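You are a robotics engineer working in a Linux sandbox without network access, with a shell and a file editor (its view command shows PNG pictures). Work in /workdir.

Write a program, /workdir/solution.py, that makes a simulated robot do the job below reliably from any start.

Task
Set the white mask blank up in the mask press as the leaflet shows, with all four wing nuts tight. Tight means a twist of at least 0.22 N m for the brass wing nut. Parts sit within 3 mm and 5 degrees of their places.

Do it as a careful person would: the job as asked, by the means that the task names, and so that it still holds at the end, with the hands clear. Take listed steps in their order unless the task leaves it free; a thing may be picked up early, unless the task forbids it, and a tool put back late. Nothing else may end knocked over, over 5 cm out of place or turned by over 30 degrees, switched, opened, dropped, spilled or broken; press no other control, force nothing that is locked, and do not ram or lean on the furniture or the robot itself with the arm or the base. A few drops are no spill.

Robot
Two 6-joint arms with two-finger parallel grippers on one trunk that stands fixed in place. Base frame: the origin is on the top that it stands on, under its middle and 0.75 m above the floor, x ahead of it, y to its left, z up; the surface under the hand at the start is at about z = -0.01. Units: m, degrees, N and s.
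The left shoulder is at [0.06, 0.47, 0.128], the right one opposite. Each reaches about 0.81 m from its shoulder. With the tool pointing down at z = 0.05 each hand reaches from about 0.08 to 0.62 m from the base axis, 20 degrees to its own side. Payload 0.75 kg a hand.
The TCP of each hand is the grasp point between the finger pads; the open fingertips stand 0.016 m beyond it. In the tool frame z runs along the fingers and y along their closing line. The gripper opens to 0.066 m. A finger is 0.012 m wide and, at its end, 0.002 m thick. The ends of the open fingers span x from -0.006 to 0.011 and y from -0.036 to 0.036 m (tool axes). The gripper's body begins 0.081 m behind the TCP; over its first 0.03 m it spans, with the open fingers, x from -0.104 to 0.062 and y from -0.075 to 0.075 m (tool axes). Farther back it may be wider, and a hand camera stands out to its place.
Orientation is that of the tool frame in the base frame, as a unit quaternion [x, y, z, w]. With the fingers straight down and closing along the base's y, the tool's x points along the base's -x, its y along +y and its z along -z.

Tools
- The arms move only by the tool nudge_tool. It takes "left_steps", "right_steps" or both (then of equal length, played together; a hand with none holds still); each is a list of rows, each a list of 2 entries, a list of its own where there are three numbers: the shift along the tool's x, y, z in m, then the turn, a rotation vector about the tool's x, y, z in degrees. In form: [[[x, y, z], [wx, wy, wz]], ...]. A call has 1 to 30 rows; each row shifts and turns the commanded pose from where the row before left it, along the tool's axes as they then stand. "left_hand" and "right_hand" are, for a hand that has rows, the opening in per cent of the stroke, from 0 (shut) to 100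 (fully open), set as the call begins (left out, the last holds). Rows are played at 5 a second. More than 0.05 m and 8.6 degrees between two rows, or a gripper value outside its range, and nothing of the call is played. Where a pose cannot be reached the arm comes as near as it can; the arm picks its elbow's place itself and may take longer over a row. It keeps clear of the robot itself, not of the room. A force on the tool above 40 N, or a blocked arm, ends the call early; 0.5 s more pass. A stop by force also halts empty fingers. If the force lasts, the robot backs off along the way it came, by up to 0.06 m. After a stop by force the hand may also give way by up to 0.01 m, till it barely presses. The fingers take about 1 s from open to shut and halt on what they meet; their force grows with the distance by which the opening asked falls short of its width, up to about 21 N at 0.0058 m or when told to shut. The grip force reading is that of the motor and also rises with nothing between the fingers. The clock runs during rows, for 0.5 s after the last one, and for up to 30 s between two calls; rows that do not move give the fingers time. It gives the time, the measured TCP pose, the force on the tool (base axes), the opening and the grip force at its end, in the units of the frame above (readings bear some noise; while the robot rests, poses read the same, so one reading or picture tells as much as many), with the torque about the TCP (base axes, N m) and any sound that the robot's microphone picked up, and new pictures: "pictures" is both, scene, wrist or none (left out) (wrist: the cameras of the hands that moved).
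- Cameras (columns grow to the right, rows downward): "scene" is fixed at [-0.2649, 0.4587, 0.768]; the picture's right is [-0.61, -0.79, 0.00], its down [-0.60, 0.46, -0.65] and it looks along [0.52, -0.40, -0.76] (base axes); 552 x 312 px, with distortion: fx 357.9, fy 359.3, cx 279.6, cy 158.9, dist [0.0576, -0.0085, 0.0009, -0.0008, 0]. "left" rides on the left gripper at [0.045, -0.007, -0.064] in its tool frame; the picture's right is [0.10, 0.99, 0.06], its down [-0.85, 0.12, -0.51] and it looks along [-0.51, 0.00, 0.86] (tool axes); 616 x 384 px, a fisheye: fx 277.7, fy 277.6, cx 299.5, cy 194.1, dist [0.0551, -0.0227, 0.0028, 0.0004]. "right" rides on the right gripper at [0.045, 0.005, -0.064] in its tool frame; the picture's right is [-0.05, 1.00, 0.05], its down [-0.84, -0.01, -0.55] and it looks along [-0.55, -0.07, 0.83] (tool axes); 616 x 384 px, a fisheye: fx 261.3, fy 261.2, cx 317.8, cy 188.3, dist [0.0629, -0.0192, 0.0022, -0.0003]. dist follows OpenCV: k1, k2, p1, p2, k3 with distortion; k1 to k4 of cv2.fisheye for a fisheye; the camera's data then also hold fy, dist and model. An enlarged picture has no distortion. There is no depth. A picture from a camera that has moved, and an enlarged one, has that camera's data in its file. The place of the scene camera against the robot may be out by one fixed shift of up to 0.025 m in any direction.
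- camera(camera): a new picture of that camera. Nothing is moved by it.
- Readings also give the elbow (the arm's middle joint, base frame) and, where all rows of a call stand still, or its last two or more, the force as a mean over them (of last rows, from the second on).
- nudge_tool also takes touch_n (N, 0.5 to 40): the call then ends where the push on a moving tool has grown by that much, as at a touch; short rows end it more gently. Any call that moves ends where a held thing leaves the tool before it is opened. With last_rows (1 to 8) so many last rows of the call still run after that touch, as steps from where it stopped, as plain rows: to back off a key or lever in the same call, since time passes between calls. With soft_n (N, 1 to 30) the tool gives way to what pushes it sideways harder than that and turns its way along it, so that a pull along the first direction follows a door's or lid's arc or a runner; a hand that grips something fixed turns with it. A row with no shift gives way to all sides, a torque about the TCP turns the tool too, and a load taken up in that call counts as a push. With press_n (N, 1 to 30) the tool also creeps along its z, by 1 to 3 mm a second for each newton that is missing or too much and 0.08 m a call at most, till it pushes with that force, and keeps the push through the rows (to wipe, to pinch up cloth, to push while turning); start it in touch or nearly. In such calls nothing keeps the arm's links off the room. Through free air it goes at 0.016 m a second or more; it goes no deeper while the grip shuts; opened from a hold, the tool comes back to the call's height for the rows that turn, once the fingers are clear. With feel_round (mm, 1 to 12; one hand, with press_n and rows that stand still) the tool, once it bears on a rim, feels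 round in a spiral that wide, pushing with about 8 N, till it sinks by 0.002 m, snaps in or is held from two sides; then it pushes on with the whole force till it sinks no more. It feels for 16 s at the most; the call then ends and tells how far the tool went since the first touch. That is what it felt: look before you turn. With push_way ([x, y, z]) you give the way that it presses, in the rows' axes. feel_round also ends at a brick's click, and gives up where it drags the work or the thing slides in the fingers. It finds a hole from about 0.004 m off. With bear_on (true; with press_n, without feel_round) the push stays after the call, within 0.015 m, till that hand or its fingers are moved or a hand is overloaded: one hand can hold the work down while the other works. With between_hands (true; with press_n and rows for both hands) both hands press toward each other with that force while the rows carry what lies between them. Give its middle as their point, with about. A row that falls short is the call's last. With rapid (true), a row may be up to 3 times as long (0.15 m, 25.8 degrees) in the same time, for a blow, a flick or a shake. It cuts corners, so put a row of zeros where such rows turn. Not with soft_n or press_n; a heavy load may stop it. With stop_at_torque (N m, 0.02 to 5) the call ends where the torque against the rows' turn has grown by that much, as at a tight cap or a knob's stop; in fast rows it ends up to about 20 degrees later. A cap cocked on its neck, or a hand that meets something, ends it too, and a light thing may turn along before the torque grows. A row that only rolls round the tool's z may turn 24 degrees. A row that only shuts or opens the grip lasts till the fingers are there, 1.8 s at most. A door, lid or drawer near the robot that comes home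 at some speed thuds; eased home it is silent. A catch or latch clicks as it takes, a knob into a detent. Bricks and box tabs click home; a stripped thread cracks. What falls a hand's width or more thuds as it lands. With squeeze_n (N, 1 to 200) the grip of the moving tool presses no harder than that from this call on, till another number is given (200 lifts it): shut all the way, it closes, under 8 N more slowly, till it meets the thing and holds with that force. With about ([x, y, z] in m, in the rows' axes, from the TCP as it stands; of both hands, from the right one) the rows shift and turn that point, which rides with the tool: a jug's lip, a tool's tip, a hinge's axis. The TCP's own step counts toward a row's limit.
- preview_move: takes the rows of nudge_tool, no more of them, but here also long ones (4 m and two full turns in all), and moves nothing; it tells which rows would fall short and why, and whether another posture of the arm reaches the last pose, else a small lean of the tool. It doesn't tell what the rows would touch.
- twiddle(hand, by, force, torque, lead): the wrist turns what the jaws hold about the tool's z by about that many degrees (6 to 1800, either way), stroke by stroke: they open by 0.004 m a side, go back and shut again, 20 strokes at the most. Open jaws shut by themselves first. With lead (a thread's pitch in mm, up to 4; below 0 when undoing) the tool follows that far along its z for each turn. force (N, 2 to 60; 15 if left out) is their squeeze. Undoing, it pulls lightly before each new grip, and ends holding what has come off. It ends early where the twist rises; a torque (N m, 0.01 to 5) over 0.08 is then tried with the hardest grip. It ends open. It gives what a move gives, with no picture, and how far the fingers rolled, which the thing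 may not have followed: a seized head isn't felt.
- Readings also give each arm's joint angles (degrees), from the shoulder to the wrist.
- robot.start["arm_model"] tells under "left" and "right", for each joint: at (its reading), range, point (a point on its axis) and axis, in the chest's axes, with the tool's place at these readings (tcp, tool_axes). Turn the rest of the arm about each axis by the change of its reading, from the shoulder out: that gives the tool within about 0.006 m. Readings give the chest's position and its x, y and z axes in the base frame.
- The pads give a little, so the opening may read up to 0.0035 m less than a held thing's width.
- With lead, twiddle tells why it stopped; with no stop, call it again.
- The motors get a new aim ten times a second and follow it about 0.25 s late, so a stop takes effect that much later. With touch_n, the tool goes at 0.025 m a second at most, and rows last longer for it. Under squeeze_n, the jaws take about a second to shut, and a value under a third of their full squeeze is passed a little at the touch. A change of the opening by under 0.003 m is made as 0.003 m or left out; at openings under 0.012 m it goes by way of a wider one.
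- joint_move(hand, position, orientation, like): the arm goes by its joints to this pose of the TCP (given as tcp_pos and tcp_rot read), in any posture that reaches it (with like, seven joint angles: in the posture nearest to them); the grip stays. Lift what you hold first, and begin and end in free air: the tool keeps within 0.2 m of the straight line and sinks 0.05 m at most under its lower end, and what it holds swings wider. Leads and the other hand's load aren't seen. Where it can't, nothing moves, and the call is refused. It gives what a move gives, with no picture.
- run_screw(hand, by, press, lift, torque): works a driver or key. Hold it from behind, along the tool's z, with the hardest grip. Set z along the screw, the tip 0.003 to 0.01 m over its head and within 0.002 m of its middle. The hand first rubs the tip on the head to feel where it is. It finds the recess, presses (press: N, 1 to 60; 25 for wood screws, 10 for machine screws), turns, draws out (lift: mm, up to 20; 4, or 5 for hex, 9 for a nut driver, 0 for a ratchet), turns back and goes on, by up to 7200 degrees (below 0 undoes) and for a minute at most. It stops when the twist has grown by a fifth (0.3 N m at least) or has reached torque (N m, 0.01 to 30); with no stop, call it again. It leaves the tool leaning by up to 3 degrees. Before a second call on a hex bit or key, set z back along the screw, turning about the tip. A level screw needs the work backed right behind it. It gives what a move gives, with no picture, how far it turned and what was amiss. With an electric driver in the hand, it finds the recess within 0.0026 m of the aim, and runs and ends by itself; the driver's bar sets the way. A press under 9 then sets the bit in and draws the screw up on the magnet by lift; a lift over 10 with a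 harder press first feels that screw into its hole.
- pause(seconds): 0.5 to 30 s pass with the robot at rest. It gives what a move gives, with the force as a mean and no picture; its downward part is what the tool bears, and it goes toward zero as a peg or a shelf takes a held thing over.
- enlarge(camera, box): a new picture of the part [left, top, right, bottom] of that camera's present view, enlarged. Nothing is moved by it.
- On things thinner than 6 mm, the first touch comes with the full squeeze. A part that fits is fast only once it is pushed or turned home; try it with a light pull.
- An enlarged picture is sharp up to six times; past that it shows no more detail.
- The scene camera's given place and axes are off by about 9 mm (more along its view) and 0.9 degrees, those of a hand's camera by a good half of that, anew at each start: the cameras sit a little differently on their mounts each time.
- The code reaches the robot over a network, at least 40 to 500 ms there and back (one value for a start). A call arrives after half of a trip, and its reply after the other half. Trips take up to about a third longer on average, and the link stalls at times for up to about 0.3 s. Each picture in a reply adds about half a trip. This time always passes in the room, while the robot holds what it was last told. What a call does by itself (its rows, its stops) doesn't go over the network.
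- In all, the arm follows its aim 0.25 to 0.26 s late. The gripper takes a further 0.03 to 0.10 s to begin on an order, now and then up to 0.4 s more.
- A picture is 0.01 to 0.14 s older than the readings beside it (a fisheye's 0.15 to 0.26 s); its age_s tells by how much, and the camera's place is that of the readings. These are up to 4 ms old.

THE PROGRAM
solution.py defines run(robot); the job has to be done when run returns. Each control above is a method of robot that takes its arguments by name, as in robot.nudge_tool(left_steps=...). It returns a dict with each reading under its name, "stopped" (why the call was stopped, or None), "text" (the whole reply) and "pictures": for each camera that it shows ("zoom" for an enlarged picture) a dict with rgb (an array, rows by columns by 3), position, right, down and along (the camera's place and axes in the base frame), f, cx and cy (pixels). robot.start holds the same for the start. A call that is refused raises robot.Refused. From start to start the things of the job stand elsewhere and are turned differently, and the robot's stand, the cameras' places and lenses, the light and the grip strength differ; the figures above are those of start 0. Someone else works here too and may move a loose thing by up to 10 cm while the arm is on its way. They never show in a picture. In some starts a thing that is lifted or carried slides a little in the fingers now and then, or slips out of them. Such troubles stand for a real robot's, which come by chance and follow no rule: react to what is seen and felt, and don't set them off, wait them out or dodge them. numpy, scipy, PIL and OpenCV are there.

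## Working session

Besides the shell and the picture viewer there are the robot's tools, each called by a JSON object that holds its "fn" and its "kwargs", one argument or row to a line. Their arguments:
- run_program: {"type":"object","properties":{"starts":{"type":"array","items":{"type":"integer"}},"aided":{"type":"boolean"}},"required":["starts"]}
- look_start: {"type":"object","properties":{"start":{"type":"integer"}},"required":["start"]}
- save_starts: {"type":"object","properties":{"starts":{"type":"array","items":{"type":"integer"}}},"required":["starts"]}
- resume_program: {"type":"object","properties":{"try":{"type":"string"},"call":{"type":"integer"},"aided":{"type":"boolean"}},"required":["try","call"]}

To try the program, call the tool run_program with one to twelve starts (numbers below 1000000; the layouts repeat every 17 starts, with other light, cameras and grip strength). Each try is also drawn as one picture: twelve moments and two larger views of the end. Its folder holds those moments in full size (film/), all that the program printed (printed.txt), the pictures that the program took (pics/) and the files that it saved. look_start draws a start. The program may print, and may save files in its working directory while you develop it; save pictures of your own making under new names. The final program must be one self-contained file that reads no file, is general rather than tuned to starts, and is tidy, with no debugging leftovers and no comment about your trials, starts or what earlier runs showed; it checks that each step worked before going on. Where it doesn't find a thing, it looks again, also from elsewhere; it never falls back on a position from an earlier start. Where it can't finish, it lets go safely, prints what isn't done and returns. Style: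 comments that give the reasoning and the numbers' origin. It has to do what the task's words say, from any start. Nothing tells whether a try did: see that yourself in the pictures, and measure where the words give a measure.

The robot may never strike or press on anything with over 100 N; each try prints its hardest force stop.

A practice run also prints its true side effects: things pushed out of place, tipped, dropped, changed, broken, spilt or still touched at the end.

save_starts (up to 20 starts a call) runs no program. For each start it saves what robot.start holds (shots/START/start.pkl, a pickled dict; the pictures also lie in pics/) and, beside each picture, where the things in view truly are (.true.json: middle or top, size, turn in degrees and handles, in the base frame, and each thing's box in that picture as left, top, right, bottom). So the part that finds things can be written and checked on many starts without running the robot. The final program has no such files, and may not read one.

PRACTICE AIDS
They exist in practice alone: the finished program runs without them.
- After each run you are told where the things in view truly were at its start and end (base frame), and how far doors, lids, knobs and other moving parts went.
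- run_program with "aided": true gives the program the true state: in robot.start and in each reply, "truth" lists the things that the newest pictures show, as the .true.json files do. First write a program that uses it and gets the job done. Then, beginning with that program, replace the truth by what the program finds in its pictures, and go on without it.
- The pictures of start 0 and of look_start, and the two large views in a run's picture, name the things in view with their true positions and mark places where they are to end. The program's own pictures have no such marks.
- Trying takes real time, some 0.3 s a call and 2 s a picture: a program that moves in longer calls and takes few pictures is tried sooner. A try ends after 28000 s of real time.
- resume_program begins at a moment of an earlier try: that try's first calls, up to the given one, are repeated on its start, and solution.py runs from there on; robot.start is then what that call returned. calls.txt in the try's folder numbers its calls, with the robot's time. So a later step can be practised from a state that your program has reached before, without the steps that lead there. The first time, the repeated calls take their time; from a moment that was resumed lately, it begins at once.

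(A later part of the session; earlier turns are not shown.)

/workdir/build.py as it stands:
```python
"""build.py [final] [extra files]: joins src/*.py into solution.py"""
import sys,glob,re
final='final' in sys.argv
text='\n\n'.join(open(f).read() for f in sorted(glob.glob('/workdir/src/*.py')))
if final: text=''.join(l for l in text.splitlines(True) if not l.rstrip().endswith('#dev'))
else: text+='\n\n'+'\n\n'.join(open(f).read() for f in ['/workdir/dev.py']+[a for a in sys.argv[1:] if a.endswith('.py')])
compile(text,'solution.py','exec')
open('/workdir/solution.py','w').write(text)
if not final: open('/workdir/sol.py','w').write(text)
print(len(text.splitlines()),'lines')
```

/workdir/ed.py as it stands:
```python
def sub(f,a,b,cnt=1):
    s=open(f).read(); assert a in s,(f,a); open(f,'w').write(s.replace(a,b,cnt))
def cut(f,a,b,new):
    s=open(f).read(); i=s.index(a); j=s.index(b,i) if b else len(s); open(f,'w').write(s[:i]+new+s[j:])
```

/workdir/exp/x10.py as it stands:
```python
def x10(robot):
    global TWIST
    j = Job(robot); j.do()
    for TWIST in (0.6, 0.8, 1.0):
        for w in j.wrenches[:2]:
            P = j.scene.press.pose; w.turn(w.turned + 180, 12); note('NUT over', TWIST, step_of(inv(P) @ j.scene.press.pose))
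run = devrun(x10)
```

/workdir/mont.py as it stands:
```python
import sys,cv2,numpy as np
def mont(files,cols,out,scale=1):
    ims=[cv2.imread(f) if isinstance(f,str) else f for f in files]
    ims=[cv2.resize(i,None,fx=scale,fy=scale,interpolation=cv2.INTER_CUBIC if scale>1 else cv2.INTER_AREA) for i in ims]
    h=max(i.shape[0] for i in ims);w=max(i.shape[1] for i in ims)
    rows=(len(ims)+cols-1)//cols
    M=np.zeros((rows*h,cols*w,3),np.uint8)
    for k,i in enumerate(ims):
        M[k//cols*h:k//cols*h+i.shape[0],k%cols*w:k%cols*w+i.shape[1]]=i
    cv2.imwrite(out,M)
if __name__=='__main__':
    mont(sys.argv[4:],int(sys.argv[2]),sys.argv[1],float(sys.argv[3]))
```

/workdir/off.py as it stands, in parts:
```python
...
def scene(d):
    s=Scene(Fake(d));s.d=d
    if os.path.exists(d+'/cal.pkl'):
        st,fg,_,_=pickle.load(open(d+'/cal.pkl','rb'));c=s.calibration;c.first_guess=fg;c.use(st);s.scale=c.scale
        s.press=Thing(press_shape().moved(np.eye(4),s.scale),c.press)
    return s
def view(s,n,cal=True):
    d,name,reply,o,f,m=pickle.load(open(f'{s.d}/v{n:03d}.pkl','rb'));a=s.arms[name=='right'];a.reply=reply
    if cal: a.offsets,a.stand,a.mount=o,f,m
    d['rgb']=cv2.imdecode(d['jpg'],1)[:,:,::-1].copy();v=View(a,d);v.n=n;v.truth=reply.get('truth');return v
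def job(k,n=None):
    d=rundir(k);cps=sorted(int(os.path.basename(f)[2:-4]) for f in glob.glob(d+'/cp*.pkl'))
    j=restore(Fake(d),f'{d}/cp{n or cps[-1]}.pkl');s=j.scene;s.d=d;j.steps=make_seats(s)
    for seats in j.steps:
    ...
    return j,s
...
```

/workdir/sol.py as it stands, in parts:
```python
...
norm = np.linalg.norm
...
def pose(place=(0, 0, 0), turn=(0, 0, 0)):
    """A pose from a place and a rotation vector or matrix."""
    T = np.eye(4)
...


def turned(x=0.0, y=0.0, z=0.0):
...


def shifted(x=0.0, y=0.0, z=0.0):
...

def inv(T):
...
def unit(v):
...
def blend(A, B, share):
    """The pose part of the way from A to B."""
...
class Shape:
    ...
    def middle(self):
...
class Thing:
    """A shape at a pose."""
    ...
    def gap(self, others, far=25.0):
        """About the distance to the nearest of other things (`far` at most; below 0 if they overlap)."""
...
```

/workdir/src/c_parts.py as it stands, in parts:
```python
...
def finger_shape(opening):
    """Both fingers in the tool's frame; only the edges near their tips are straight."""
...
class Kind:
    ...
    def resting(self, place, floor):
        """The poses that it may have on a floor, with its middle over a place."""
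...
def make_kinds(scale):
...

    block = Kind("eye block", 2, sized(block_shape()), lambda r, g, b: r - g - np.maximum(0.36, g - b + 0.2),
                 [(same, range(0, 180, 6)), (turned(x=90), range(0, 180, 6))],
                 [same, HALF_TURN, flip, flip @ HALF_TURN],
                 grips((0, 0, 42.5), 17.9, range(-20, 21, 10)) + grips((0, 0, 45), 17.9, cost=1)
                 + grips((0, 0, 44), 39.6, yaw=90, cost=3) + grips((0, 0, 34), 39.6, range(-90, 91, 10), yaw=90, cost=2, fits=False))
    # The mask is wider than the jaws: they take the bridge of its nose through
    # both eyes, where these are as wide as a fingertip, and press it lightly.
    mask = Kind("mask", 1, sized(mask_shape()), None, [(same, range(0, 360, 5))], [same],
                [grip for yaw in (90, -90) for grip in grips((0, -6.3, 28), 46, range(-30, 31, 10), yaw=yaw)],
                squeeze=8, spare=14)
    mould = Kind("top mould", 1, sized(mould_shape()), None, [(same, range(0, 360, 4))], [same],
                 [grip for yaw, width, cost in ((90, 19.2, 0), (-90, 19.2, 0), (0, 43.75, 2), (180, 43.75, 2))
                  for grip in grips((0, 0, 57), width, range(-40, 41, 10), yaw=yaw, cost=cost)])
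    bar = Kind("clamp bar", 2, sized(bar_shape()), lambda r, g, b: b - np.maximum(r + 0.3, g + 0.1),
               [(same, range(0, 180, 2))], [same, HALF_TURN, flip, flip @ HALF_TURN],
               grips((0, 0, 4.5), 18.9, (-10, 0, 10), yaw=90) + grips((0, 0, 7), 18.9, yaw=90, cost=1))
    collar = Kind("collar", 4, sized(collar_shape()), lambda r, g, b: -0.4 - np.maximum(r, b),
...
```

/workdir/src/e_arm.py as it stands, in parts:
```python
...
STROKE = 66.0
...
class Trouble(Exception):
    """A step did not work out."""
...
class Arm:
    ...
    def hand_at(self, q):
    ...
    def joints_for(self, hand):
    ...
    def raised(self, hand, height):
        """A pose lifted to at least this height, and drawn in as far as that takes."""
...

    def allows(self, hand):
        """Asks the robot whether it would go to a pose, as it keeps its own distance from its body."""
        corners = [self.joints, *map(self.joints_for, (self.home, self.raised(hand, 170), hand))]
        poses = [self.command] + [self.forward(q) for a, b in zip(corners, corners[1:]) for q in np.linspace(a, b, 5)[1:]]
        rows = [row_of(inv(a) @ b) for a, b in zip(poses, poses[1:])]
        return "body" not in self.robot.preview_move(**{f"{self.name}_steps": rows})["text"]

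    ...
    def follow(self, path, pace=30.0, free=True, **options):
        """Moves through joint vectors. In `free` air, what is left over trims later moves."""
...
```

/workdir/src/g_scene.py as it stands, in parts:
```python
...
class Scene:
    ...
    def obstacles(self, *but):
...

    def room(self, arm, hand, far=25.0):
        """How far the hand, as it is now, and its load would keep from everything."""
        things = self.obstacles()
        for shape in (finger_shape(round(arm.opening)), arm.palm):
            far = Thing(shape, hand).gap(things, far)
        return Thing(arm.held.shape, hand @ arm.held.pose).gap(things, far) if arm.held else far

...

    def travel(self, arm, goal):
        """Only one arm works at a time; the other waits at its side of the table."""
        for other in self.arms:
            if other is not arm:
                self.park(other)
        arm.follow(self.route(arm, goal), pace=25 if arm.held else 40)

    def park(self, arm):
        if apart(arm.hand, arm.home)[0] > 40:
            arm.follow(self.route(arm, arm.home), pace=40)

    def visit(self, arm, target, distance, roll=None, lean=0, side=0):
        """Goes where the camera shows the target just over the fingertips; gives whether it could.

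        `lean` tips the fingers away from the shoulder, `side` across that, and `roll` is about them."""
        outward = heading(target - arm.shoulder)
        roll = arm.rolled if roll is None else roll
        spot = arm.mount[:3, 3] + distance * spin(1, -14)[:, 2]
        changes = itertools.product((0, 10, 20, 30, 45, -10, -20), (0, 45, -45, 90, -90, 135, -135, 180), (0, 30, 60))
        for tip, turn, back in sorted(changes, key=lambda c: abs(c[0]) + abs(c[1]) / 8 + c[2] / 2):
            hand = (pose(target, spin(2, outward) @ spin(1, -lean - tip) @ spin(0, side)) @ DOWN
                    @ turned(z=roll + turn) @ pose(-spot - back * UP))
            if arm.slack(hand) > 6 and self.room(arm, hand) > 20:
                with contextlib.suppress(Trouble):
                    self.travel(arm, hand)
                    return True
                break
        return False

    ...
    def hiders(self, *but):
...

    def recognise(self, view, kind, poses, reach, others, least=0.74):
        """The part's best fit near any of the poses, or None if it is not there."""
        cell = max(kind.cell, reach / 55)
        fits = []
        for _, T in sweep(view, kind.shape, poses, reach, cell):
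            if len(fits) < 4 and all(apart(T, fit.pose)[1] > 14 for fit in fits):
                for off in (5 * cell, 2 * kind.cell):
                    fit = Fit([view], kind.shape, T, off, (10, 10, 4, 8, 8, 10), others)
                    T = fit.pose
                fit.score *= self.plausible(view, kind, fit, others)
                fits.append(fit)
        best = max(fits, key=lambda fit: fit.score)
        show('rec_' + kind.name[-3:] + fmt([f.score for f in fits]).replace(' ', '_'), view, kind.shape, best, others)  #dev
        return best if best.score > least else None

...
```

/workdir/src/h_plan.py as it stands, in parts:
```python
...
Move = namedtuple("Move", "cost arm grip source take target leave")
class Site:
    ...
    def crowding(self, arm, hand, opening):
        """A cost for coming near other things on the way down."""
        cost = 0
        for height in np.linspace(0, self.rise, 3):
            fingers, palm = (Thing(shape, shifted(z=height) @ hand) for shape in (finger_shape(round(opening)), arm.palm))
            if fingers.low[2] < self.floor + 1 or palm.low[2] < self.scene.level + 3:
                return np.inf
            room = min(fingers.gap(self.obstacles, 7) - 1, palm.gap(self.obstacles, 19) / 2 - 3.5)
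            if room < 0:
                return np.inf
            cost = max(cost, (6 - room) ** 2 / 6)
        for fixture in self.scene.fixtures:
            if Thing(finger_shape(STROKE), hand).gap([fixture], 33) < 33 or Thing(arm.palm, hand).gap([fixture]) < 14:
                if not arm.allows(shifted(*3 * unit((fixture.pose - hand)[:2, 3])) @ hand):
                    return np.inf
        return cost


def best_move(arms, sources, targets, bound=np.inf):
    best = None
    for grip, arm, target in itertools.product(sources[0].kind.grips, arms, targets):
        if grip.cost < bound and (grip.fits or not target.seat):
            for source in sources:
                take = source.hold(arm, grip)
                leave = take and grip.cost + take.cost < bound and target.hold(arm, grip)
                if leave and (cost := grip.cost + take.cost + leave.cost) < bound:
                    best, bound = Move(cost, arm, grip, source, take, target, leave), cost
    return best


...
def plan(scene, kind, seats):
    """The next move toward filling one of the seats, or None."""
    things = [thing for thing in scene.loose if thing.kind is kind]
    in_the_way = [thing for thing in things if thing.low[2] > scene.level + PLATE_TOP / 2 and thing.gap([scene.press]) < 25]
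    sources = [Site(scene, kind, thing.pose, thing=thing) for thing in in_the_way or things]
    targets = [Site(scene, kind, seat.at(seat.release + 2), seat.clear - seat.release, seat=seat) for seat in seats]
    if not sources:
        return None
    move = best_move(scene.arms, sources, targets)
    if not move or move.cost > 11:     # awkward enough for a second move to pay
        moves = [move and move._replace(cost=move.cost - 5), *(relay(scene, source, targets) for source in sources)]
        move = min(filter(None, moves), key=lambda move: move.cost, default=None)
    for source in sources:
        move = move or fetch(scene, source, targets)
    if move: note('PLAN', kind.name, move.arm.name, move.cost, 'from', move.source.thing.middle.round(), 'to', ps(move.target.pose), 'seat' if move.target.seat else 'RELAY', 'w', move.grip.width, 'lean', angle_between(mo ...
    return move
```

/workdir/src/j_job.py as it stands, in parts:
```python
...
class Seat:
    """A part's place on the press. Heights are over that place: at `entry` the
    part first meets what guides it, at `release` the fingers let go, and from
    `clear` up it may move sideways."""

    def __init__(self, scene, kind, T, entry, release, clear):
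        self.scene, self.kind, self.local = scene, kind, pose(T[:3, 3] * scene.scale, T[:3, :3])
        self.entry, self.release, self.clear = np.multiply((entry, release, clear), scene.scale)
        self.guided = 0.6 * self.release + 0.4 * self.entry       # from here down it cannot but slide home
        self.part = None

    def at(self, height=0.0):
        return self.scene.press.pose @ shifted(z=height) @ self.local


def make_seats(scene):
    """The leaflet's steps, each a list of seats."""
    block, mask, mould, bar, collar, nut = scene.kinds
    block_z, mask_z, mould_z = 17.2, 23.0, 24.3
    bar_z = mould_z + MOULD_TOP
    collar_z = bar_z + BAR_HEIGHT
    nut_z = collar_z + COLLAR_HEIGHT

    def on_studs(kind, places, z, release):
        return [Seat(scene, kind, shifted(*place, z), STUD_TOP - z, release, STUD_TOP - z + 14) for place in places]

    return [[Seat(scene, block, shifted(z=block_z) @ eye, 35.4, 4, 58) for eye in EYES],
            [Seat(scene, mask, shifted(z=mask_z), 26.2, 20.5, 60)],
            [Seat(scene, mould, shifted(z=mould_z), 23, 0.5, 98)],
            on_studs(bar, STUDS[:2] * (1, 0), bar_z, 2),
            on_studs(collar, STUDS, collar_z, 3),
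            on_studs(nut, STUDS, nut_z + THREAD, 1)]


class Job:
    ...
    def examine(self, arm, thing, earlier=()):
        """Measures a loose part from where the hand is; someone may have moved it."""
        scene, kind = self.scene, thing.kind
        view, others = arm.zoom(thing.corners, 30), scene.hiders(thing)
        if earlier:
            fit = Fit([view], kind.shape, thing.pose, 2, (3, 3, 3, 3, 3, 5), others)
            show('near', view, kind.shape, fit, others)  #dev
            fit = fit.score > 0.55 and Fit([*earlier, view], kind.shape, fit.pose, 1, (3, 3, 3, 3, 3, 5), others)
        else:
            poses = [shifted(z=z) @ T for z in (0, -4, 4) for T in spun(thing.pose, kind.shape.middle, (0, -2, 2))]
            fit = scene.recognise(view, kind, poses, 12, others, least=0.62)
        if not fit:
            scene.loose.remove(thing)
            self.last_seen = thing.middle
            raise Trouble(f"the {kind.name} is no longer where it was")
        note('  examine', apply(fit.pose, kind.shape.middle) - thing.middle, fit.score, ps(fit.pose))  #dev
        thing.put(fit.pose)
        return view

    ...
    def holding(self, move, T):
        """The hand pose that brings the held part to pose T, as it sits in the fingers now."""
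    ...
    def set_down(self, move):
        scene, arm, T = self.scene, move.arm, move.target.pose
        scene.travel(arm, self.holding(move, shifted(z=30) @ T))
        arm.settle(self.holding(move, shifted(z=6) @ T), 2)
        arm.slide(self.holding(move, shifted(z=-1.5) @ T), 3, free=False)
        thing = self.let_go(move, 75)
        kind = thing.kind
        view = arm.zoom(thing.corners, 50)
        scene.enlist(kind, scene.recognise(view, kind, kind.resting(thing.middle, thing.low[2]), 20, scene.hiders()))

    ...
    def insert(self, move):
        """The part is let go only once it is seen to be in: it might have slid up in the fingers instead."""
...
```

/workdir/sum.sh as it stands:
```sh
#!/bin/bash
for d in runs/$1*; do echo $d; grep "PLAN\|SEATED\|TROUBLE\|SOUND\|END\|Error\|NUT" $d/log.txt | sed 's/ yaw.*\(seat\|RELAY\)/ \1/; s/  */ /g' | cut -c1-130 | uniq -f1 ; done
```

View /workdir/tmp/m.png

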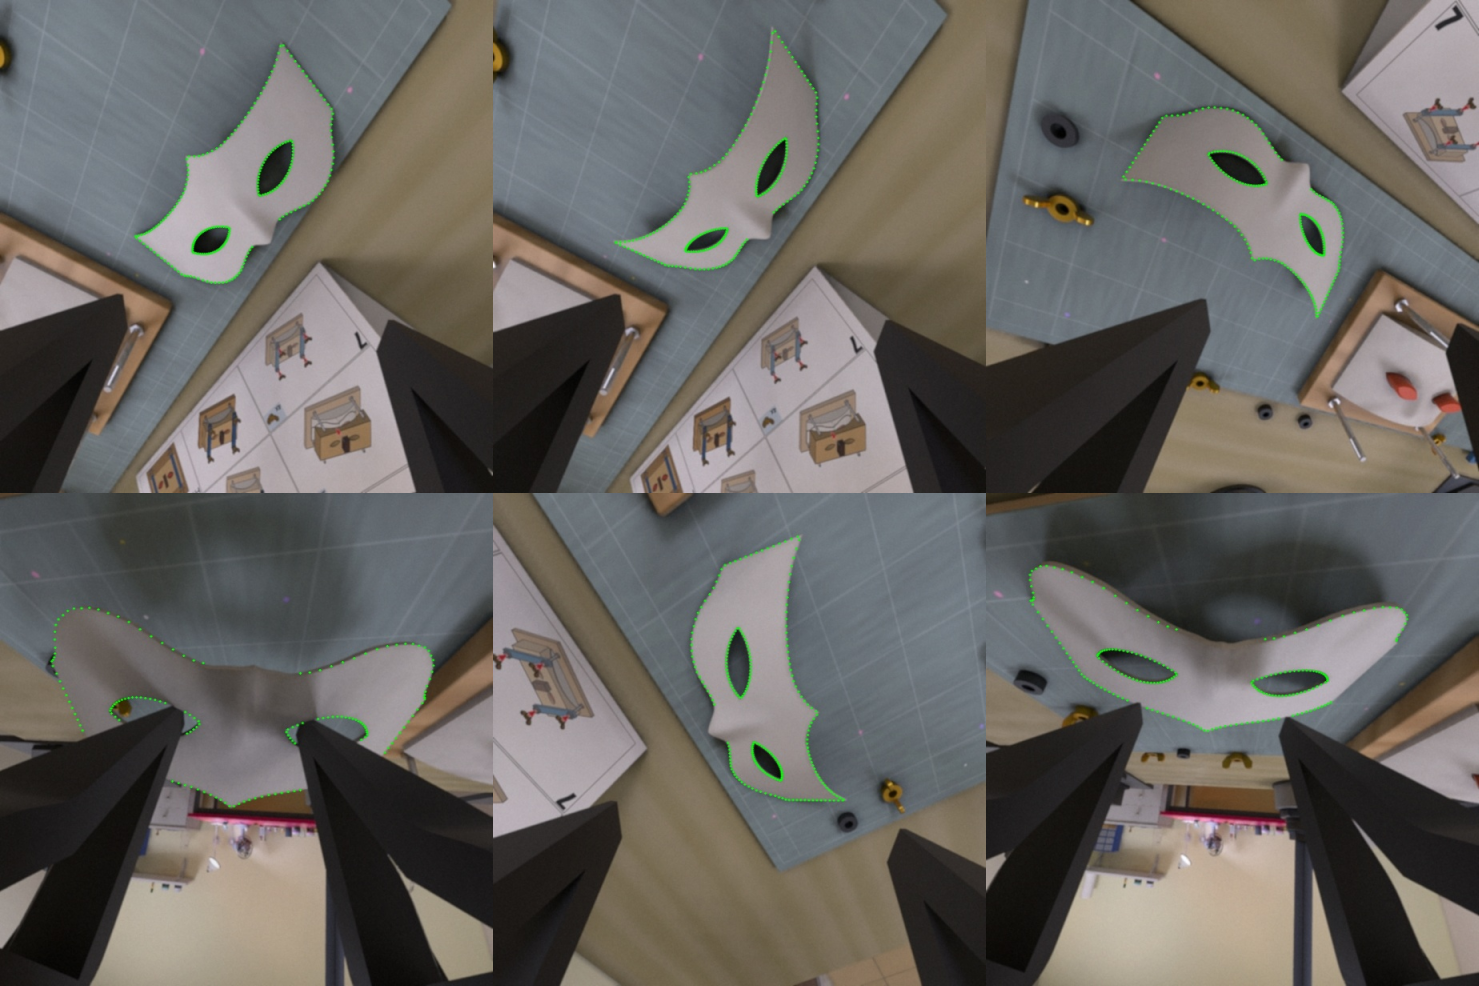

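```bash
cd /workdir && cat > tmp/e1.py <<'EOF'
import sys; sys.path.insert(0,'/workdir')
from ed import *
g='src/g_scene.py'
cut(g,"    def room(self, arm, hand","    def travel(self",'''    def room(self, bulk, hand, far=25.0, but=None):
        """How far things that ride on a hand would keep from everything else."""
        for thing in bulk:
            far = Thing(thing.shape, hand @ thing.pose).gap(self.obstacles(but), far)
        return far

    def route(self, arm, ends, bulk, but=None):
        """The lowest way between two hand poses that draws clear of things as it leaves
        them: straight, over the top, or by way of the arm's own side to roll there."""
        rooms = [self.room(bulk, end, but=but) for end in ends]
        slack = min(-2.5, arm.slack(ends[0]) - 1)
        for detour, height in itertools.product((0, 0.4, 1), (0, 110, 150, 190, 230, 270)):
            up, down = ([arm.joints_for(blend(end, arm.raised(end, height), share)) for share in (0, 0.5, 1)]
                        for end in ends)
            aside = [q + detour * (arm.joints_for(arm.home) - q) * (1, 1, 1, 1, 1, 0) for q in (up[-1], down[-1])]
            corners = up + aside + down[::-1]
            path = [b for a, b in zip(corners, corners[1:]) if abs(b - a).max() > 0.01] or corners[-1:]
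            hands = (arm.hand_at(q) for a, b in zip(corners[:1] + path, path)
                     for q in np.linspace(a, b, 2 + int(norm((b - a) / (2.5, 2.5, 3, 7, 7, 15))))[1:])
            for hand in hands:
                need = min(18, *(room - 3 + 0.15 * norm((hand - end)[:2, 3]) for room, end in zip(rooms, ends)))
                if self.room(bulk, hand, need + 1, but) < need or arm.slack(hand) < slack:
                    break
            else:
                return path
        return None

    def go(self, arm, goal):
        if not (path := self.route(arm, (arm.hand, goal), arm.bulk(arm.opening, arm.held))):
            raise Trouble(f"the {arm.name} arm has no clear way")
        arm.follow(path, pace=25 if arm.held else 40)

''')
sub(g,"        arm.follow(self.route(arm, goal), pace=25 if arm.held else 40)\n","        self.go(arm, goal)\n")
sub(g,"            arm.follow(self.route(arm, arm.home), pace=40)\n","            self.go(arm, arm.home)\n")
sub(g,"self.room(arm, hand) > 20","self.room(arm.bulk(arm.opening, arm.held), hand) > 20")
sub(g,"others, least=0.74):","others, lenient=False):")
sub(g,"        return best if best.score > least else None","        # The few edges of a small part are sooner met by chance.\n        return best if best.score > (0.6 if lenient or kind.shape.radius > 50 else 0.74) else None")
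sub('src/j_job.py',"others, least=0.62)","others, lenient=True)")
sub('src/e_arm.py',"    def allows(self, hand):",'''    def bulk(self, opening, load):
        """The fingers, the rest of the hand and its load, as things in the hand's frame."""
        return [Thing(finger_shape(round(opening)), np.eye(4)), Thing(self.palm, np.eye(4)), *filter(None, [load])]

    def allows(self, hand):''')
h='src/h_plan.py'
cut(h,"        for fixture in self.scene.fixtures:","def best_move",'''        forearm = np.linspace(arm.shoulder, hand[:3, 3], 15)[5:-3]
        for fixture in self.scene.fixtures:
            if (Thing(finger_shape(STROKE), hand).gap([fixture], 33) < 33 or Thing(arm.palm, hand).gap([fixture]) < 14
                    or norm(forearm[:, :2] - fixture.middle[:2], axis=1).min() < 110):
                if not arm.allows(shifted(*3 * unit((fixture.pose - hand)[:2, 3])) @ hand):
                    return np.inf
        return cost


def passable(move):
    """Whether there is a way to carry the part."""
    source, grip = move.source, move.grip
    ends = [shifted(z=site.rise) @ site.pose @ hold.twin @ grip.pose
            for site, hold in ((source, move.take), (move.target, move.leave))]
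    return source.scene.route(move.arm, ends, move.arm.bulk(grip.width, Thing(source.kind.shape, inv(grip.pose))), source.thing)


''')
sub(h,"""                    best, bound = Move(cost, arm, grip, source, take, target, leave), cost
""","""                    if passable(move := Move(cost, arm, grip, source, take, target, leave)):
                        best, bound = move, cost
""")
sub(h,"seat.at(seat.release + 2), seat.clear - seat.release, seat=seat)","seat.at(seat.free), seat.clear - seat.free, seat=seat)")
j='src/j_job.py'
sub(j,'''    part first meets what guides it, at `release` the fingers let go, and from
    `clear` up it may move sideways."""

    def __init__(self, scene, kind, T, entry, release, clear):''','''    part first meets what guides it, at `release` the fingers let go, and from
    `clear` up it may move sideways. Only in the last `touch` mm may the fingers meet something."""

    def __init__(self, scene, kind, T, entry, release, clear, touch=2):''')
sub(j,"        self.part = None\n\n    def at","        self.free = self.release + touch\n        self.part = None\n\n    def at")
sub(j,"26.2, 20.5, 60)],","26.2, 20.5, 60, touch=6)],       # the fingertips end on the blocks")
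sub(j,"self.holding(move, shifted(z=30) @ T))","self.holding(move, shifted(z=move.target.rise) @ T))")
sub('src/c_parts.py',"None, [(same, range(0, 360, 5))], [same],\n","None, [(same, range(0, 360, 5)), (turned(x=31), range(0, 360, 5))], [same],\n")
EOF
python3 tmp/e1.py; python3 build.py exp/x10.py; cat > tmp/r3.py <<'EOF'
from off import *
j,s=job('027_start45');k=s.kinds[1]
s.loose=[t for t in s.loose if t.kind is not k]
for n in (96,98,107,121,113,90):
    v=view(s,n);f=s.recognise(v,k,k.resting(np.array([380,165.,20]) if n!=113 else np.array([537,-116.,20]),s.level),40,s.hiders())
    if f: print(f.pose[:3,:3].round(2)[2])
EOF
./py tmp/r3.py;  (./py exp/plans.py 0 0 1 2 3 4 5 6 7 > tmp/p1.txt 2>&1 & ./py exp/plans.py 0 8 9 10 11 12 13 14 15 16 > tmp/p2.txt 2>&1; wait; cat tmp/p1.txt tmp/p2.txt)
```

```text
2033 lines
   0s c241 v96 rec_ask[0.65_0.65_0.62_0.28] l score 0.65 n 230 [365.  167.2  11.6] yaw 82.3 tilt 31.2
[0.01 0.52 0.86]
   1s c241 v98 rec_ask[0.68_0.66_0.68_0.27] l score 0.68 n 210 [365.2 168.   14.6] yaw 81.8 tilt 31.6
[0.02 0.52 0.85]
   1s c241 v107 rec_ask[0.71_0.70_0.32_0.24] l score 0.71 n 230 [365.4 166.7  10.6] yaw 82.0 tilt 31.1
[0.   0.52 0.86]
   1s c241 v121 rec_ask[0.68_0.73_0.67_0.27] l score 0.73 n 230 [365.6 167.4  10.8] yaw 82.3 tilt 31.4
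[0.01 0.52 0.85]
   2s c241 v113 rec_ask[0.31_0.36_0.44_0.45] r score 0.45 n 134 [ 553.  -151.2   29.7] yaw 80.3 tilt 29.8
   2s c241 v90 rec_ask[0.90_0.90_0.38_0.33] l score 0.90 n 230 [380.5 162.9   5.3] yaw 81.8 tilt 0.4
[0.   0.01 1.  ]
0 10s/7 pv350 l1 l2 | l2 | r1 | r1 r2 | l1 l2 l3 l11 | l1 l1 l6 r7 |
1 9s/2 pv118 r1 l2 | l4 | r1 | r1 r2 | l1 l1 l4 l6 | l1 l3 r3 r7 |
2 6s/1 pv166 l1 l1 | l1 | r2 | r1 r7 | l1 l1 l2 l4 | l1 l1 l2 >r16 r2 |
3 3s/1 pv141 l1 l2 | l2 | r1 | r1 r1 | l1 l1 l2 l3 | l1 l1 l1 |
4 6s/1 pv403 l1 l3 | l3 | r1 | r1 r2 | l1 l2 l3 l5 | l1 l1 l4 l10 |
5 7s/1 pv306 l1 l2 | l1 | r2 | r1 >r3 l1 | l1 l1 r1 l3 | l1 r2 l2 l3 |
6 59s/27 pv2078 l1 >r11 >r12 r1 | l2 | r1 | r1 r2 | l1 l2 l4 r8 | l1 l2 l6 >r13 r8 |
7 6s/1 pv315 l1 l1 | l2 | r1 | r1 >r3 l1 | l1 l2 l2 l4 | l1 l1 l2 r8 |
8 5s/1 pv463 l1 l1 | l2 | r3 | r4 r4 | l1 l1 l1 l2 | l1 l1 r2 l3 |
9 4s/1 pv183 l1 l2 | l1 | r1 | r1 r3 | l1 l1 l2 l5 | l1 l1 r2 l6 |
10 6s/2 pv453 l1 >l10 r2 | l2 | r1 | r1 r2 | l1 l1 l3 l4 | l1 l1 r2 l8 |
11 12s/3 pv400 l2 >l17 l3 | >l3 r1 | r1 | r1 r2 | l1 l2 r4 l7 | l1 r1 l2 >l9 r1 |
12 5s/1 pv191 l1 l2 | l2 | r1 | r1 r7 | l1 l1 l2 l10 | l1 l1 l3 r5 |
13 9s/2 pv267 l1 r2 | l5 | r1 | r1 r2 | l1 l1 l4 r5 | l1 l2 r2 l7 |
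14 10s/2 pv341 l1 >l10 r2 | l2 | r1 | r1 r2 | l1 l1 l3 l5 | l1 r1 l1 l7 |
15 10s/2 pv256 l1 l1 | l1 | r5 | r2 >r3 l1 | l1 r1 l2 l7 | l1 l2 l2 l6 |
16 4s/1 pv438 l1 l2 | l2 | r1 | r1 r2 | l1 l2 l4 l5 | l1 l1 l4 r6 |
```

```bash
cd /workdir && python3 -c "
from ed import *
sub('src/h_plan.py','15)[5:-3]','15)[9:-2]')
" && python3 build.py exp/x10.py && ./py exp/plans.py 0 8 11
```

```text
2033 lines
8 5s/1 pv0 l1 l1 | l2 | r3 | r4 r4 | l1 l1 l1 l2 | l1 l1 r2 l3 |
11 11s/2 pv226 l2 >l17 l3 | >l3 r1 | r1 | r1 r2 | l1 l2 r4 l7 | l1 r1 l2 >l9 r1 |
```

{"fn": "run_program", "kwargs": {
  "starts": [36,45],
  "aided": true
}}

```text
start 36: the program ran to its end; ended at 1107 s after 894 calls; force stops 0; side effects: none; picture: runs/028_start36/film.png
truly, at the start (base frame, m): mask press middle [0.314, 0.038, 0.055], turned -83.0 degrees; red eye block middle [0.205, 0.182, 0.027], turned -17.0 degrees; red eye block middle [0.263, 0.335, 0.027], turned 122.0 degrees; white mask blank middle [0.371, 0.305, 0.023], turned 130.0 degrees; wooden top mould middle [0.378, -0.187, 0.036], turned 105.0 degrees; blue clamp bar middle [0.3, -0.239, 0.007], turned -174.0 degrees; blue clamp bar middle [0.205, -0.239, 0.006], turned -50.0 degrees; black collar middle [0.278, 0.241, 0.006], turned 134.0 degrees; black collar middle [0.316, 0.461, -0.003], turned -36.0 degrees; black collar middle [0.174, 0.119, -0.003], turned -133.0 degrees; black collar middle [0.232, 0.402, 0.006], turned -138.0 degrees; brass wing nut middle [0.17, 0.235, 0.003], turned -68.0 degrees; brass wing nut middle [0.282, 0.409, 0.011], turned 107.0 degrees; brass wing nut middle [0.176, 0.362, 0.011], turned -158.0 degrees; brass wing nut middle [0.497, -0.236, -0.001], turned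 -73.0 degrees; press project board middle [0.323, 0.05, -0.003], turned -86.0 degrees
truly, at the end (base frame, m): mask press middle [0.314, 0.038, 0.055], turned -83.0 degrees; red eye block middle [0.306, 0.074, 0.045], turned -93.0 degrees; red eye block middle [0.315, 0.002, 0.045], turned 109.0 degrees; white mask blank middle [0.317, 0.038, 0.047], turned -83.0 degrees; wooden top mould middle [0.314, 0.038, 0.062], turned -83.0 degrees; blue clamp bar middle [0.323, -0.036, 0.082], turned 97.0 degrees; blue clamp bar middle [0.305, 0.113, 0.082], turned 98.0 degrees; black collar middle [0.237, 0.102, 0.092], turned -145.0 degrees; black collar middle [0.371, 0.121, 0.092], turned 111.0 degrees; black collar middle [0.39, -0.028, 0.092], turned -156.0 degrees; black collar middle [0.256, -0.045, 0.092], turned -54.0 degrees; brass wing nut middle [0.257, -0.045, 0.113], turned -82.0 degrees; brass wing nut middle [0.238, 0.103, 0.113], turned -83.0 degrees; brass wing nut middle [0.371, 0.121, 0.113], turned 97.0 degrees; brass wing nut middle [0.431, -0.251, 0.008], turned -73.0 degrees; purple ribbon reel middle [0.192, -0.701, 0.001], turned -86.0 degrees
^^^^^^^^^^^^^^^^^^^^^^^^^^^^^^^^^^^^^^^^^^^^
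  File "solution.py", line 1889, in persist
    return work()
  File "solution.py", line 1933, in <lambda>
    self.persist(lambda: self.fill(seats), 6 + 3 * len(seats))
                         ~~~~~~~~~^^^^^^^
  File "solution.py", line 1909, in fill
    self.carry_out(move)
    ~~~~~~~~~~~~~~^^^^^^
  File "solution.py", line 1871, in carry_out
    self.pick(move)
    ~~~~~~~~~^^^^^^
  File "solution.py", line 1738, in pick
    scene.travel(arm, arm.raised(hand(), hand()[2, 3] + over + 25 + 0.9 * kind.shape.radius))
    ~~~~~~~~~~~~^^^^^^^^^^^^^^^^^^^^^^^^^^^^^^^^^^^^^^^^^^^^^^^^^^^^^^^^^^^^^^^^^^^^^^^^^^^^^
  File "solution.py", line 1078, in travel
    self.go(arm, goal)
    ~~~~~~~^^^^^^^^^^^
  File "solution.py", line 1070, in go
    raise Trouble(f"the {arm.name} arm has no clear way")
<run_path>.Trouble: the right arm has no clear way

start 45: the program ran to its end; ended at 2368 s after 2014 calls; force stops 0; side effects: none; picture: runs/028_start45/film.png
truly, at the start (base frame, m): mask press middle [0.314, -0.073, 0.058], turned -86.0 degrees; red eye block middle [0.303, 0.132, 0.029], turned 155.0 degrees; red eye block middle [0.159, 0.339, 0.004], turned -122.0 degrees; white mask blank middle [0.387, 0.169, 0.026], turned 83.0 degrees; wooden top mould middle [0.505, -0.415, 0.034], turned -179.0 degrees; blue clamp bar middle [0.291, -0.377, 0.009], turned 18.0 degrees; blue clamp bar middle [0.235, -0.419, 0.009], turned -169.0 degrees; black collar middle [0.186, -0.007, 0.0], turned 140.0 degrees; black collar middle [0.183, 0.05, 0.0], turned 85.0 degrees; black collar middle [0.351, 0.299, 0.008], turned 16.0 degrees; black collar middle [0.208, 0.21, 0.008], turned 12.0 degrees; brass wing nut middle [0.203, 0.141, 0.014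], turned 102.0 degrees; brass wing nut middle [0.306, 0.285, 0.014], turned 98.0 degrees; brass wing nut middle [0.182, 0.259, 0.005], turned -73.0 degrees; brass wing nut middle [0.228, -0.232, 0.014], turned -158.0 degrees; press project board middle [0.335, -0.072, 0.0], turned -86.0 degrees
truly, at the end (base frame, m): mask press middle [0.313, -0.075, 0.058], turned -89.0 degrees; red eye block middle [0.309, -0.039, 0.048], turned -99.0 degrees; red eye block middle [0.31, -0.111, 0.048], turned -79.0 degrees; white mask blank middle [0.317, -0.075, 0.05], turned -89.0 degrees; wooden top mould middle [0.313, -0.075, 0.065], turned -89.0 degrees; blue clamp bar middle [0.314, -0.149, 0.084], turned 91.0 degrees; blue clamp bar middle [0.311, -0.001, 0.084], turned -89.0 degrees; black collar middle [0.383, -0.148, 0.094], turned -145.0 degrees; black collar middle [0.379, 0.002, 0.094], turned 20.0 degrees; black collar middle [0.248, -0.15, 0.094], turned -131.0 degrees; black collar middle [0.245, -0.002, 0.094], turned -169.0 degrees; brass wing nut middle [0.244, -0.002, 0.109], turned 141.0 degrees; brass wing nut middle [0.379, 0.001, 0.109], turned 157.0 degrees; brass wing nut middle [0.382, -0.148, 0.109], turned 129.0 degrees; brass wing nut middle [0.248, -0.151, 0.109], turned 169.0 degrees; press project board middle [0.335, -0.072, 0.0], turned -86.0 degrees
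   !! stop stopped in row 8 (right hand): the torque grew by the amount asked; the commanded pose is now the measured one []
   !! stop stopped in row 6 (left hand): the torque grew by the amount asked; the commanded pose is now the measured one []
   !! stop stopped in row 14 (left hand): the torque grew by the amount asked; the commanded pose is now the measured one []
   !! stop stopped in row 7 (right hand): the torque grew by the amount asked; the commanded pose is now the measured one []
```

```bash
cd /workdir && ./sum.sh 028_start36 | tail -42 | cut -c1-110; grep "TROUBLE\|NUT pull\|NUT over\|SOUND\|END" runs/028_start45/log.txt | cut -c1-190
```

```text
 918s c711 PLAN wing nut left 7.07 from [172. 234. 2.] to [259.5 -44.6 106. ] seat w 38.66 lean 20.00 3.54 1.0
 960s c742 SEATED wing nut [ 0.25 0.44 -1.59 -0.28 0.01 0.27] 0.89
 976s c742 PLAN wing nut right 14.27 from [ 501. -235. -0.] to [ 426.9 -252.6 14.8] RELAY w 38.66 lean 100.00 
1006s c764 PLAN wing nut right 14.15 from [ 434. -250. 9.] to [ 410. -305.7 7.7] RELAY w 38.66 lean 80.00 3.78
1008s c765 TROUBLE the right arm has no clear way
1017s c773 PLAN wing nut right 15.15 from [ 434. -250. 9.] to [ 410. -305.7 7.7] RELAY w 38.66 lean 80.00 4.78
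1020s c775 TROUBLE the right arm has no clear way
1026s c780 PLAN wing nut right 22.15 from [ 434. -250. 9.] to [ 410. -305.7 7.7] RELAY w 38.66 lean 80.00 11.7
1030s c782 TROUBLE the right arm has no clear way
1036s c787 PLAN wing nut right 41.15 from [ 434. -250. 9.] to [ 410. -305.7 7.7] RELAY w 38.66 lean 80.00 30.7
1039s c789 TROUBLE the right arm has no clear way
1045s c794 PLAN wing nut right 78.15 from [ 434. -250. 9.] to [ 410. -305.7 7.7] RELAY w 38.66 lean 80.00 67.7
1048s c796 TROUBLE the right arm has no clear way
1054s c801 PLAN wing nut right 139.15 from [ 434. -250. 9.] to [ 410. -305.7 7.7] RELAY w 38.66 lean 80.00 128
1058s c803 TROUBLE the right arm has no clear way
1064s c808 PLAN wing nut right 230.15 from [ 434. -250. 9.] to [ 410. -305.7 7.7] RELAY w 38.66 lean 80.00 219
1067s c810 TROUBLE the right arm has no clear way
1073s c815 PLAN wing nut right 357.15 from [ 434. -250. 9.] to [ 410. -305.7 7.7] RELAY w 38.66 lean 80.00 346
1077s c817 TROUBLE the right arm has no clear way
1083s c822 PLAN wing nut right 526.15 from [ 434. -250. 9.] to [ 410. -305.7 7.7] RELAY w 38.66 lean 80.00 515
1086s c824 TROUBLE the right arm has no clear way
1092s c829 PLAN wing nut right 743.15 from [ 434. -250. 9.] to [ 410. -305.7 7.7] RELAY w 38.66 lean 80.00 732
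1095s c831 TROUBLE the right arm has no clear way
1101s c836 PLAN wing nut right 1014.15 from [ 434. -250. 9.] to [ 410. -305.7 7.7] RELAY w 38.66 lean 80.00 10
1105s c838 TROUBLE the right arm has no clear way
1111s c843 PLAN wing nut right 1345.15 from [ 434. -250. 9.] to [ 410. -305.7 7.7] RELAY w 38.66 lean 80.00 13
1114s c845 TROUBLE the right arm has no clear way
1120s c850 PLAN wing nut right 1742.15 from [ 434. -250. 9.] to [ 410. -305.7 7.7] RELAY w 38.66 lean 80.00 17
1124s c852 TROUBLE the right arm has no clear way
1129s c857 PLAN wing nut right 2211.15 from [ 434. -250. 9.] to [ 410. -305.7 7.7] RELAY w 38.66 lean 80.00 22
1133s c859 TROUBLE the right arm has no clear way
1139s c864 PLAN wing nut right 2758.15 from [ 434. -250. 9.] to [ 410. -305.7 7.7] RELAY w 38.66 lean 80.00 27
1143s c866 TROUBLE the right arm has no clear way
1149s c871 PLAN wing nut right 3389.15 from [ 434. -250. 9.] to [ 410. -305.7 7.7] RELAY w 38.66 lean 80.00 33
1153s c873 TROUBLE the right arm has no clear way
1159s c878 PLAN wing nut right 4110.15 from [ 434. -250. 9.] to [ 410. -305.7 7.7] RELAY w 38.66 lean 80.00 40
1163s c880 TROUBLE the right arm has no clear way
1169s c885 PLAN wing nut right 4927.15 from [ 434. -250. 9.] to [ 410. -305.7 7.7] RELAY w 38.66 lean 80.00 49
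1172s c887 TROUBLE the right arm has no clear way
1178s c892 PLAN wing nut right 5846.15 from [ 434. -250. 9.] to [ 410. -305.7 7.7] RELAY w 38.66 lean 80.00 58
1182s c894 TROUBLE the right arm has no clear way
1182s c894 END cpu 81.86
 246s c229 TROUBLE the left arm has no clear way
 414s c369 TROUBLE the clamp bar is no longer where it was
1443s c1256 TROUBLE a wing nut is not seen on its stud
2586s c1712 NUT pull 24:0.00 34:0.30 37:0.30 40:0.35 43:0.35 45:0.41 47:0.44 w 19.20 [4.2 3.5 0.2] turned 15.47 6.34
2639s c1741 NUT pull 24:-0.06 34:0.38 37:0.48 w 18.90 [ 0.6 -6.2  0.6] turned 2.48 6.30
2730s c1774 NUT pull 24:-0.03 34:0.32 36:0.38 39:0.45 w 19.60 [  7.4 -14.4   3.4] turned 6.17 6.31
2793s c1805 NUT pull 24:-0.06 34:0.27 37:0.36 40:0.43 w 18.90 [2.5 1.6 0.1] turned 5.53 6.28
2827s c1827 NUT pull 24:0.01 34:0.25 38:0.63 w 19.90 [ 1.6 -1.   0.2] turned 1.37 6.35
2862s c1852 NUT pull 25:-0.02 34:0.48 w 20.30 [ 0.4 -6.3  0.2] turned 0.38 6.30
2894s c1875 NUT pull 25:0.00 34:0.04 43:0.55 w 19.90 [-13.3  17.5  -0.4] turned 3.82 6.32
2933s c1897 NUT pull 24:0.00 34:0.33 40:0.81 w 19.90 [-4.4 -6.6 -0.3] turned 3.78 6.36
2937s c1900 NUT over 0.60 [ 0.69 -0.83  0.    0.   -0.   -0.68]
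2977s c1919 NUT pull 24:0.01 34:0.51 36:0.62 w 20.30 [ 1.2 -5.   0.8] turned 2.44 6.31
2981s c1922 NUT over 0.60 [-0.84 -0.29  0.   -0.    0.   -0.07]
3020s c1942 NUT pull 24:-0.01 34:0.35 43:0.77 45:0.95 w 20.30 [4.5 2.2 1.1] turned 8.37 6.38
3023s c1945 NUT over 0.80 [ 0.75  0.22  0.    0.   -0.   -0.01]
3055s c1964 NUT pull 24:-0.06 34:0.29 43:0.81 w 19.60 [-2.2 -4.2  1.2] turned 7.14 6.33
3058s c1967 NUT over 0.80 [-0.64 -0.22  0.    0.   -0.   -0.  ]
3107s c1988 NUT pull 24:0.01 34:0.34 43:0.94 45:1.09 w 22.40 [ 2.  -2.7 -2.1] turned 5.38 6.40
3111s c1991 NUT over 1.00 [ 0.95  0.01 -0.   -0.   -0.   -0.2 ]
3151s c2011 NUT pull 25:-0.09 34:0.46 43:0.88 46:1.01 w 20.60 [  2.5 -11.8   3.1] turned 9.85 6.36
3154s c2014 NUT over 1.00 [-0.53 -0.5   0.   -0.   -0.   -0.09]
3154s c2014 END cpu 64.71
```

```bash
cd /workdir && grep "press moved" runs/028_start45/log.txt | awk '{gsub(/[\[\]]/," "); if (($NF>0.4||$NF<-0.4)||$5>1.5||$5<-1.5||$6>1.5||$6<-1.5) print}' | cut -c1-100; grep -n "NUT stroke\|nut at\|engage miss\|TROUBLE a wing" runs/028_start45/log.txt | sed 's/  */ /g' | cut -c1-110 | sed -n '1,32p'; grep -c "NUT stroke" runs/028_start45/log.txt;  grep -B12 -A8 "TROUBLE a wing" runs/028_start45/log.txt | sed 's/  */ /g' | cut -c1-120
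```

```text
1127s c1088   press moved   0.51 -0.63  0.   -0.    0.    0.42 
1481s c1263   press moved  -0.5   1.88  0.   -0.   -0.   -0.66 
1743s c1368   press moved  -1.06  0.44  0.    0.    0.   -0.41 
2431s c1671   press moved  -1.49 -0.67  0.   -0.    0.    0.92 
2480s c1683   press moved   1.06  1.1   0.    0.   -0.   -0.87 
2937s c1900   press moved   0.92 -1.43  0.   -0.   -0.   -0.85 
672: 942s c998 nut at [-0.44 -0.18 1.4 ] off 0.33
673: 944s c1000 engage miss [-0.23 -0.25 -1.73 -0.11 0.27 0.04]
674: 953s c1002 NUT stroke 143.75 17.80 [-1.4 -1.4 1.6] [0.05 0.05 0.12]
676: 956s c1005 nut at [-0.8 0.25 1.51] off 7.98
677: 958s c1006 engage miss [ 0.96 0.94 1.03 -0.28 -0.29 0.59]
678: 972s c1008 NUT stroke 198.79 16.80 [0.1 0.4 2.7] [0.05 0.11 0.12]
680: 976s c1011 nut at [-0.67 0.13 1.07] off 6.88
681: 977s c1012 engage miss [ 0.95 2.05 1.05 -0.63 -0.36 1.19]
683: 990s c1016 NUT stroke 199.42 18.20 [ 1.5 -0.4 1.3] [-0.06 0.07 0.16]
685: 993s c1019 nut at [-0.72 -0.03 0.3 ] off 12.34
686: 995s c1020 engage miss [ 1.74 1.18 -0.56 -0.02 0.23 1.34]
688:1003s c1024 NUT stroke 199.04 17.50 [ 0.9 -0.9 -0.6] [-0.02 -0.18 0.21]
690:1006s c1027 nut at [-0.82 0.18 -0.14] off 12.02
691:1007s c1028 engage miss [ 1.81 1.3 -2.14 0.12 0.05 1.43]
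693:1023s c1032 NUT stroke 199.20 17.80 [ 1.1 -1.7 -0.9] [ 0.03 -0.13 0.18]
695:1026s c1035 nut at [-0.71 -0.15 -0.66] off 13.08
696:1026s c1036 engage miss [-0.88 -1.09 -2.3 -0.3 0.02 1.41]
698:1034s c1040 NUT stroke 76.61 18.50 [-0.3 -1.6 1.2] [-0.12 0.21 0.19]
700:1038s c1043 nut at [-0.75 0.13 -0.85] off 13.14
701:1039s c1044 engage miss [ 1.38 0.76 -1.65 0.05 0.13 1.19]
703:1054s c1049 NUT stroke 199.15 17.80 [-1.4 -2.8 0.3] [-0.01 0. 0.15]
705:1058s c1052 nut at [-1.18 0.01 -1.53] off 10.92
706:1060s c1053 engage miss [ 2.41 0.42 -0.95 0.17 0.11 1.35]
708:1076s c1057 NUT stroke 199.38 18.20 [1.9 1.1 1.5] [ 0.02 -0.17 0.2 ]
710:1079s c1060 nut at [-1.04 -0.12 -1.99] off 9.66
711:1081s c1061 engage miss [ 1.81 1.05 -1.16 0.01 -0.06 1.25]
713:1092s c1065 NUT stroke 199.28 17.80 [-3.2 -5.9 -3.8] [ 0.01 -0.19 0.19]
715:1095s c1068 nut at [-0.88 -0.13 -2.52] off 11.72
716:1096s c1069 engage miss [ 0.45 1.11 -0.48 -0.07 0.02 1.08]
717:1108s c1071 NUT stroke 198.73 18.20 [ 0.8 -2.5 -0.8] [ 0.05 -0.18 0.22]
719:1111s c1074 nut at [-0.86 -0.3 -3.11] off 11.40
720:1112s c1075 engage miss [-0.63 -0.99 -0.75 -0.06 -0.15 0.97]
70
1409s c1237 v201 nut l score 0.90 n 165 [368.4 6.5 103.6] yaw 116.8 tilt 0.2
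1409s c1237 nut at [-1. -0.12 -2.19] off 15.39
1410s c1238 engage miss [-0.91 -2.82 -3.91 0.11 0.04 1.22]
1412s c1242 settle 4 [ 0.22 -0.16 0.12]
1417s c1245 NUT stroke 71.86 17.10 [ 0.3 -2.2 0.1] [-0.01 -0.03 0.08]
1420s c1248 v202 nut l score 0.90 n 154 [368.7 6.4 103.9] yaw 71.3 tilt 0.2
1420s c1248 nut at [-0.91 0.22 -1.92] off 6.33
1422s c1249 engage miss [ 2.83 -0.02 -2. 0.22 0.16 0.89]
1422s c1250 settle 1 [0.02 0.26 0.11]
1431s c1253 NUT stroke 199.24 17.50 [ 9. -14.6 9.3] [0.16 0.09 0.12]
1443s c1256 v203 nut l score 0.31 n 135 [379.7 -3.7 102.9] yaw -100.1 tilt 0.2
1443s c1256 nut at [ 9.84 10.51 -2.91] off 7.87
1443s c1256 TROUBLE a wing nut is not seen on its stud
1480s c1263 v204 whole l score 0.69 n 327 [307.9 -72.5 6.5] yaw -87.2 tilt 0.2
1481s c1263 v204 press l score 0.78 n 146 [308.1 -72.5 7.1] yaw -87.2 tilt 0.2
1481s c1263 press moved [-0.5 1.88 0. -0. -0. -0.66]
1486s c1268 v205 whole r score 0.73 n 281 [308.4 -71.9 6.5] yaw -87.3 tilt 0.2
1486s c1268 v205 press r score 0.78 n 144 [308.5 -72.3 7.1] yaw -87.2 tilt 0.2
1486s c1268 press moved [-0.13 0.4 0. 0. 0. -0.03]
1488s c1270 v206 nut r score 0.86 n 164 [ 244.5 -149.9 106.9] yaw -87.1 tilt 0.2
1488s c1270 nut at [-0.48 -0.17 1.61] off 0.11
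```

```bash
cd /workdir && ./py mont.py tmp/m.png 3 0.7 runs/028_start45/o201* runs/028_start45/o202* runs/028_start45/o203*; sed -n '1250,1258p' runs/028_start45/calls.txt | cut -c1-200; cat > tmp/r4.py <<'EOF'
from off import *
j,s=job('028_start45')
for n in (201,202,203):
    v=view(s,n);print(v.joints,v.opening,v.hand[:3,3],v.arm.reply['text'][:300].replace('\n',' '))
EOF
./py tmp/r4.py; grep -B8 "c229 TROUBLE" runs/028_start45/log.txt | cut -c1-150;  grep -A6 "c229 TROUBLE" runs/028_start45/log.txt | cut -c1-150
```

```text
1250 1327.3 s nudge_tool
1251 1328.1 s nudge_tool
1252 1329.9 s nudge_tool
1253 1332.5 s nudge_tool
1254 1334.3 s nudge_tool
1255 1335.2 s nudge_tool
1256 1335.3 s enlarge
1257 1338.5 s nudge_tool
1258 1339.3 s joint_move
[ 56.99  47.87  33.3   -0.56  96.83 -53.53] 53.199999999999996 [365.84   4.13 133.06] time_s: 1312.4 left_tcp_pos: [0.3701, -0.0031, 0.1319] left_tcp_rot: [0.821, 0.57, 0.004, 0.017] left_wrist_force: [5.8, -9.8, 4.1] left_mean force: [5.88, -10.7, 3.93] left_wrist_torque: [0.15, 0.01, 0.16] left_width: 0.0532 left_gripper_force: 0.0 left_joint angles: [57.0, 47.9, 0.0, 33.1, -0.6, 9
[ 56.89  47.81  34.05  -0.57  96.62 -89.82] 52.8 [366.01   5.79 129.74] time_s: 1323.8 left_tcp_pos: [0.3702, -0.0014, 0.1281] left_tcp_rot: [0.958, 0.286, 0.009, 0.011] left_wrist_force: [-8.2, 11.3, -3.8] left_mean force: [-8.42, 11.87, -5.4] left_wrist_torque: [-0.06, -0.1, 0.07] left_width: 0.0528 left_gripper_force: 0.0 left_joint angles: [56.9, 47.9, 0.0, 33.9, -0
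[ 56.74  46.84  34.98  -0.53  96.46 -82.52] 51.4 [365.99   8.21 134.39] time_s: 1335.2 left_tcp_pos: [0.3705, 0.001, 0.1327] left_tcp_rot: [0.937, 0.348, 0.008, 0.014] left_wrist_force: [-15.1, 22.1, -4.0] left_mean force: [-15.08, 22.14, -5.47] left_wrist_torque: [-0.1, -0.04, 0.14] left_width: 0.0514 left_gripper_force: 0.0 left_joint angles: [56.7, 46.9, 0.0, 34.9, -
 233s c220   examine [ 0.52 -0.63 -0.12] 0.93 [382.8 168.7   5.4] yaw 83.0 tilt 0.2
 234s c221 settle 1 [-0.4  -0.23 -0.12]
 235s c223 v59 near l score 0.97 n 211 [383.  168.9   5.4] yaw 83.1 tilt 0.3
 235s c223   examine [ 0.01  0.11 -0.07] 0.94 [382.8 168.8   5.3] yaw 83.1 tilt 0.2
 238s c225 settle 1 [ 0.36  0.57 -0.49]
 242s c226 gripped 47.60 45.15 8.80
 246s c229 v60 held l score 0.78 n 141 [373.7 169.7  48.9] yaw 83.1 tilt 22.2
 246s c229   held moved [-1.62 -0.07 -2.37] [ -0.09 -22.08  -0.08]
 246s c229 TROUBLE the left arm has no clear way
 246s c229 TROUBLE the left arm has no clear way
 264s c240 v61 whole l score 0.78 n 507 [306.6 -72.5   7. ] yaw -86.6 tilt 0.2
 265s c240 v61 press l score 0.80 n 536 [306.7 -72.6   7.1] yaw -86.6 tilt 0.2
 265s c240   press moved [ 0.14  0.19  0.    0.    0.   -0.03]
 267s c243 v62 whole l score 0.69 n 460 [306.2 -72.9   6.9] yaw -86.7 tilt 0.1
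 267s c243 v62 press l score 0.77 n 471 [306.3 -73.    7.1] yaw -86.6 tilt 0.1
 267s c243   press moved [ 0.36 -0.44  0.    0.   -0.   -0.05]
```

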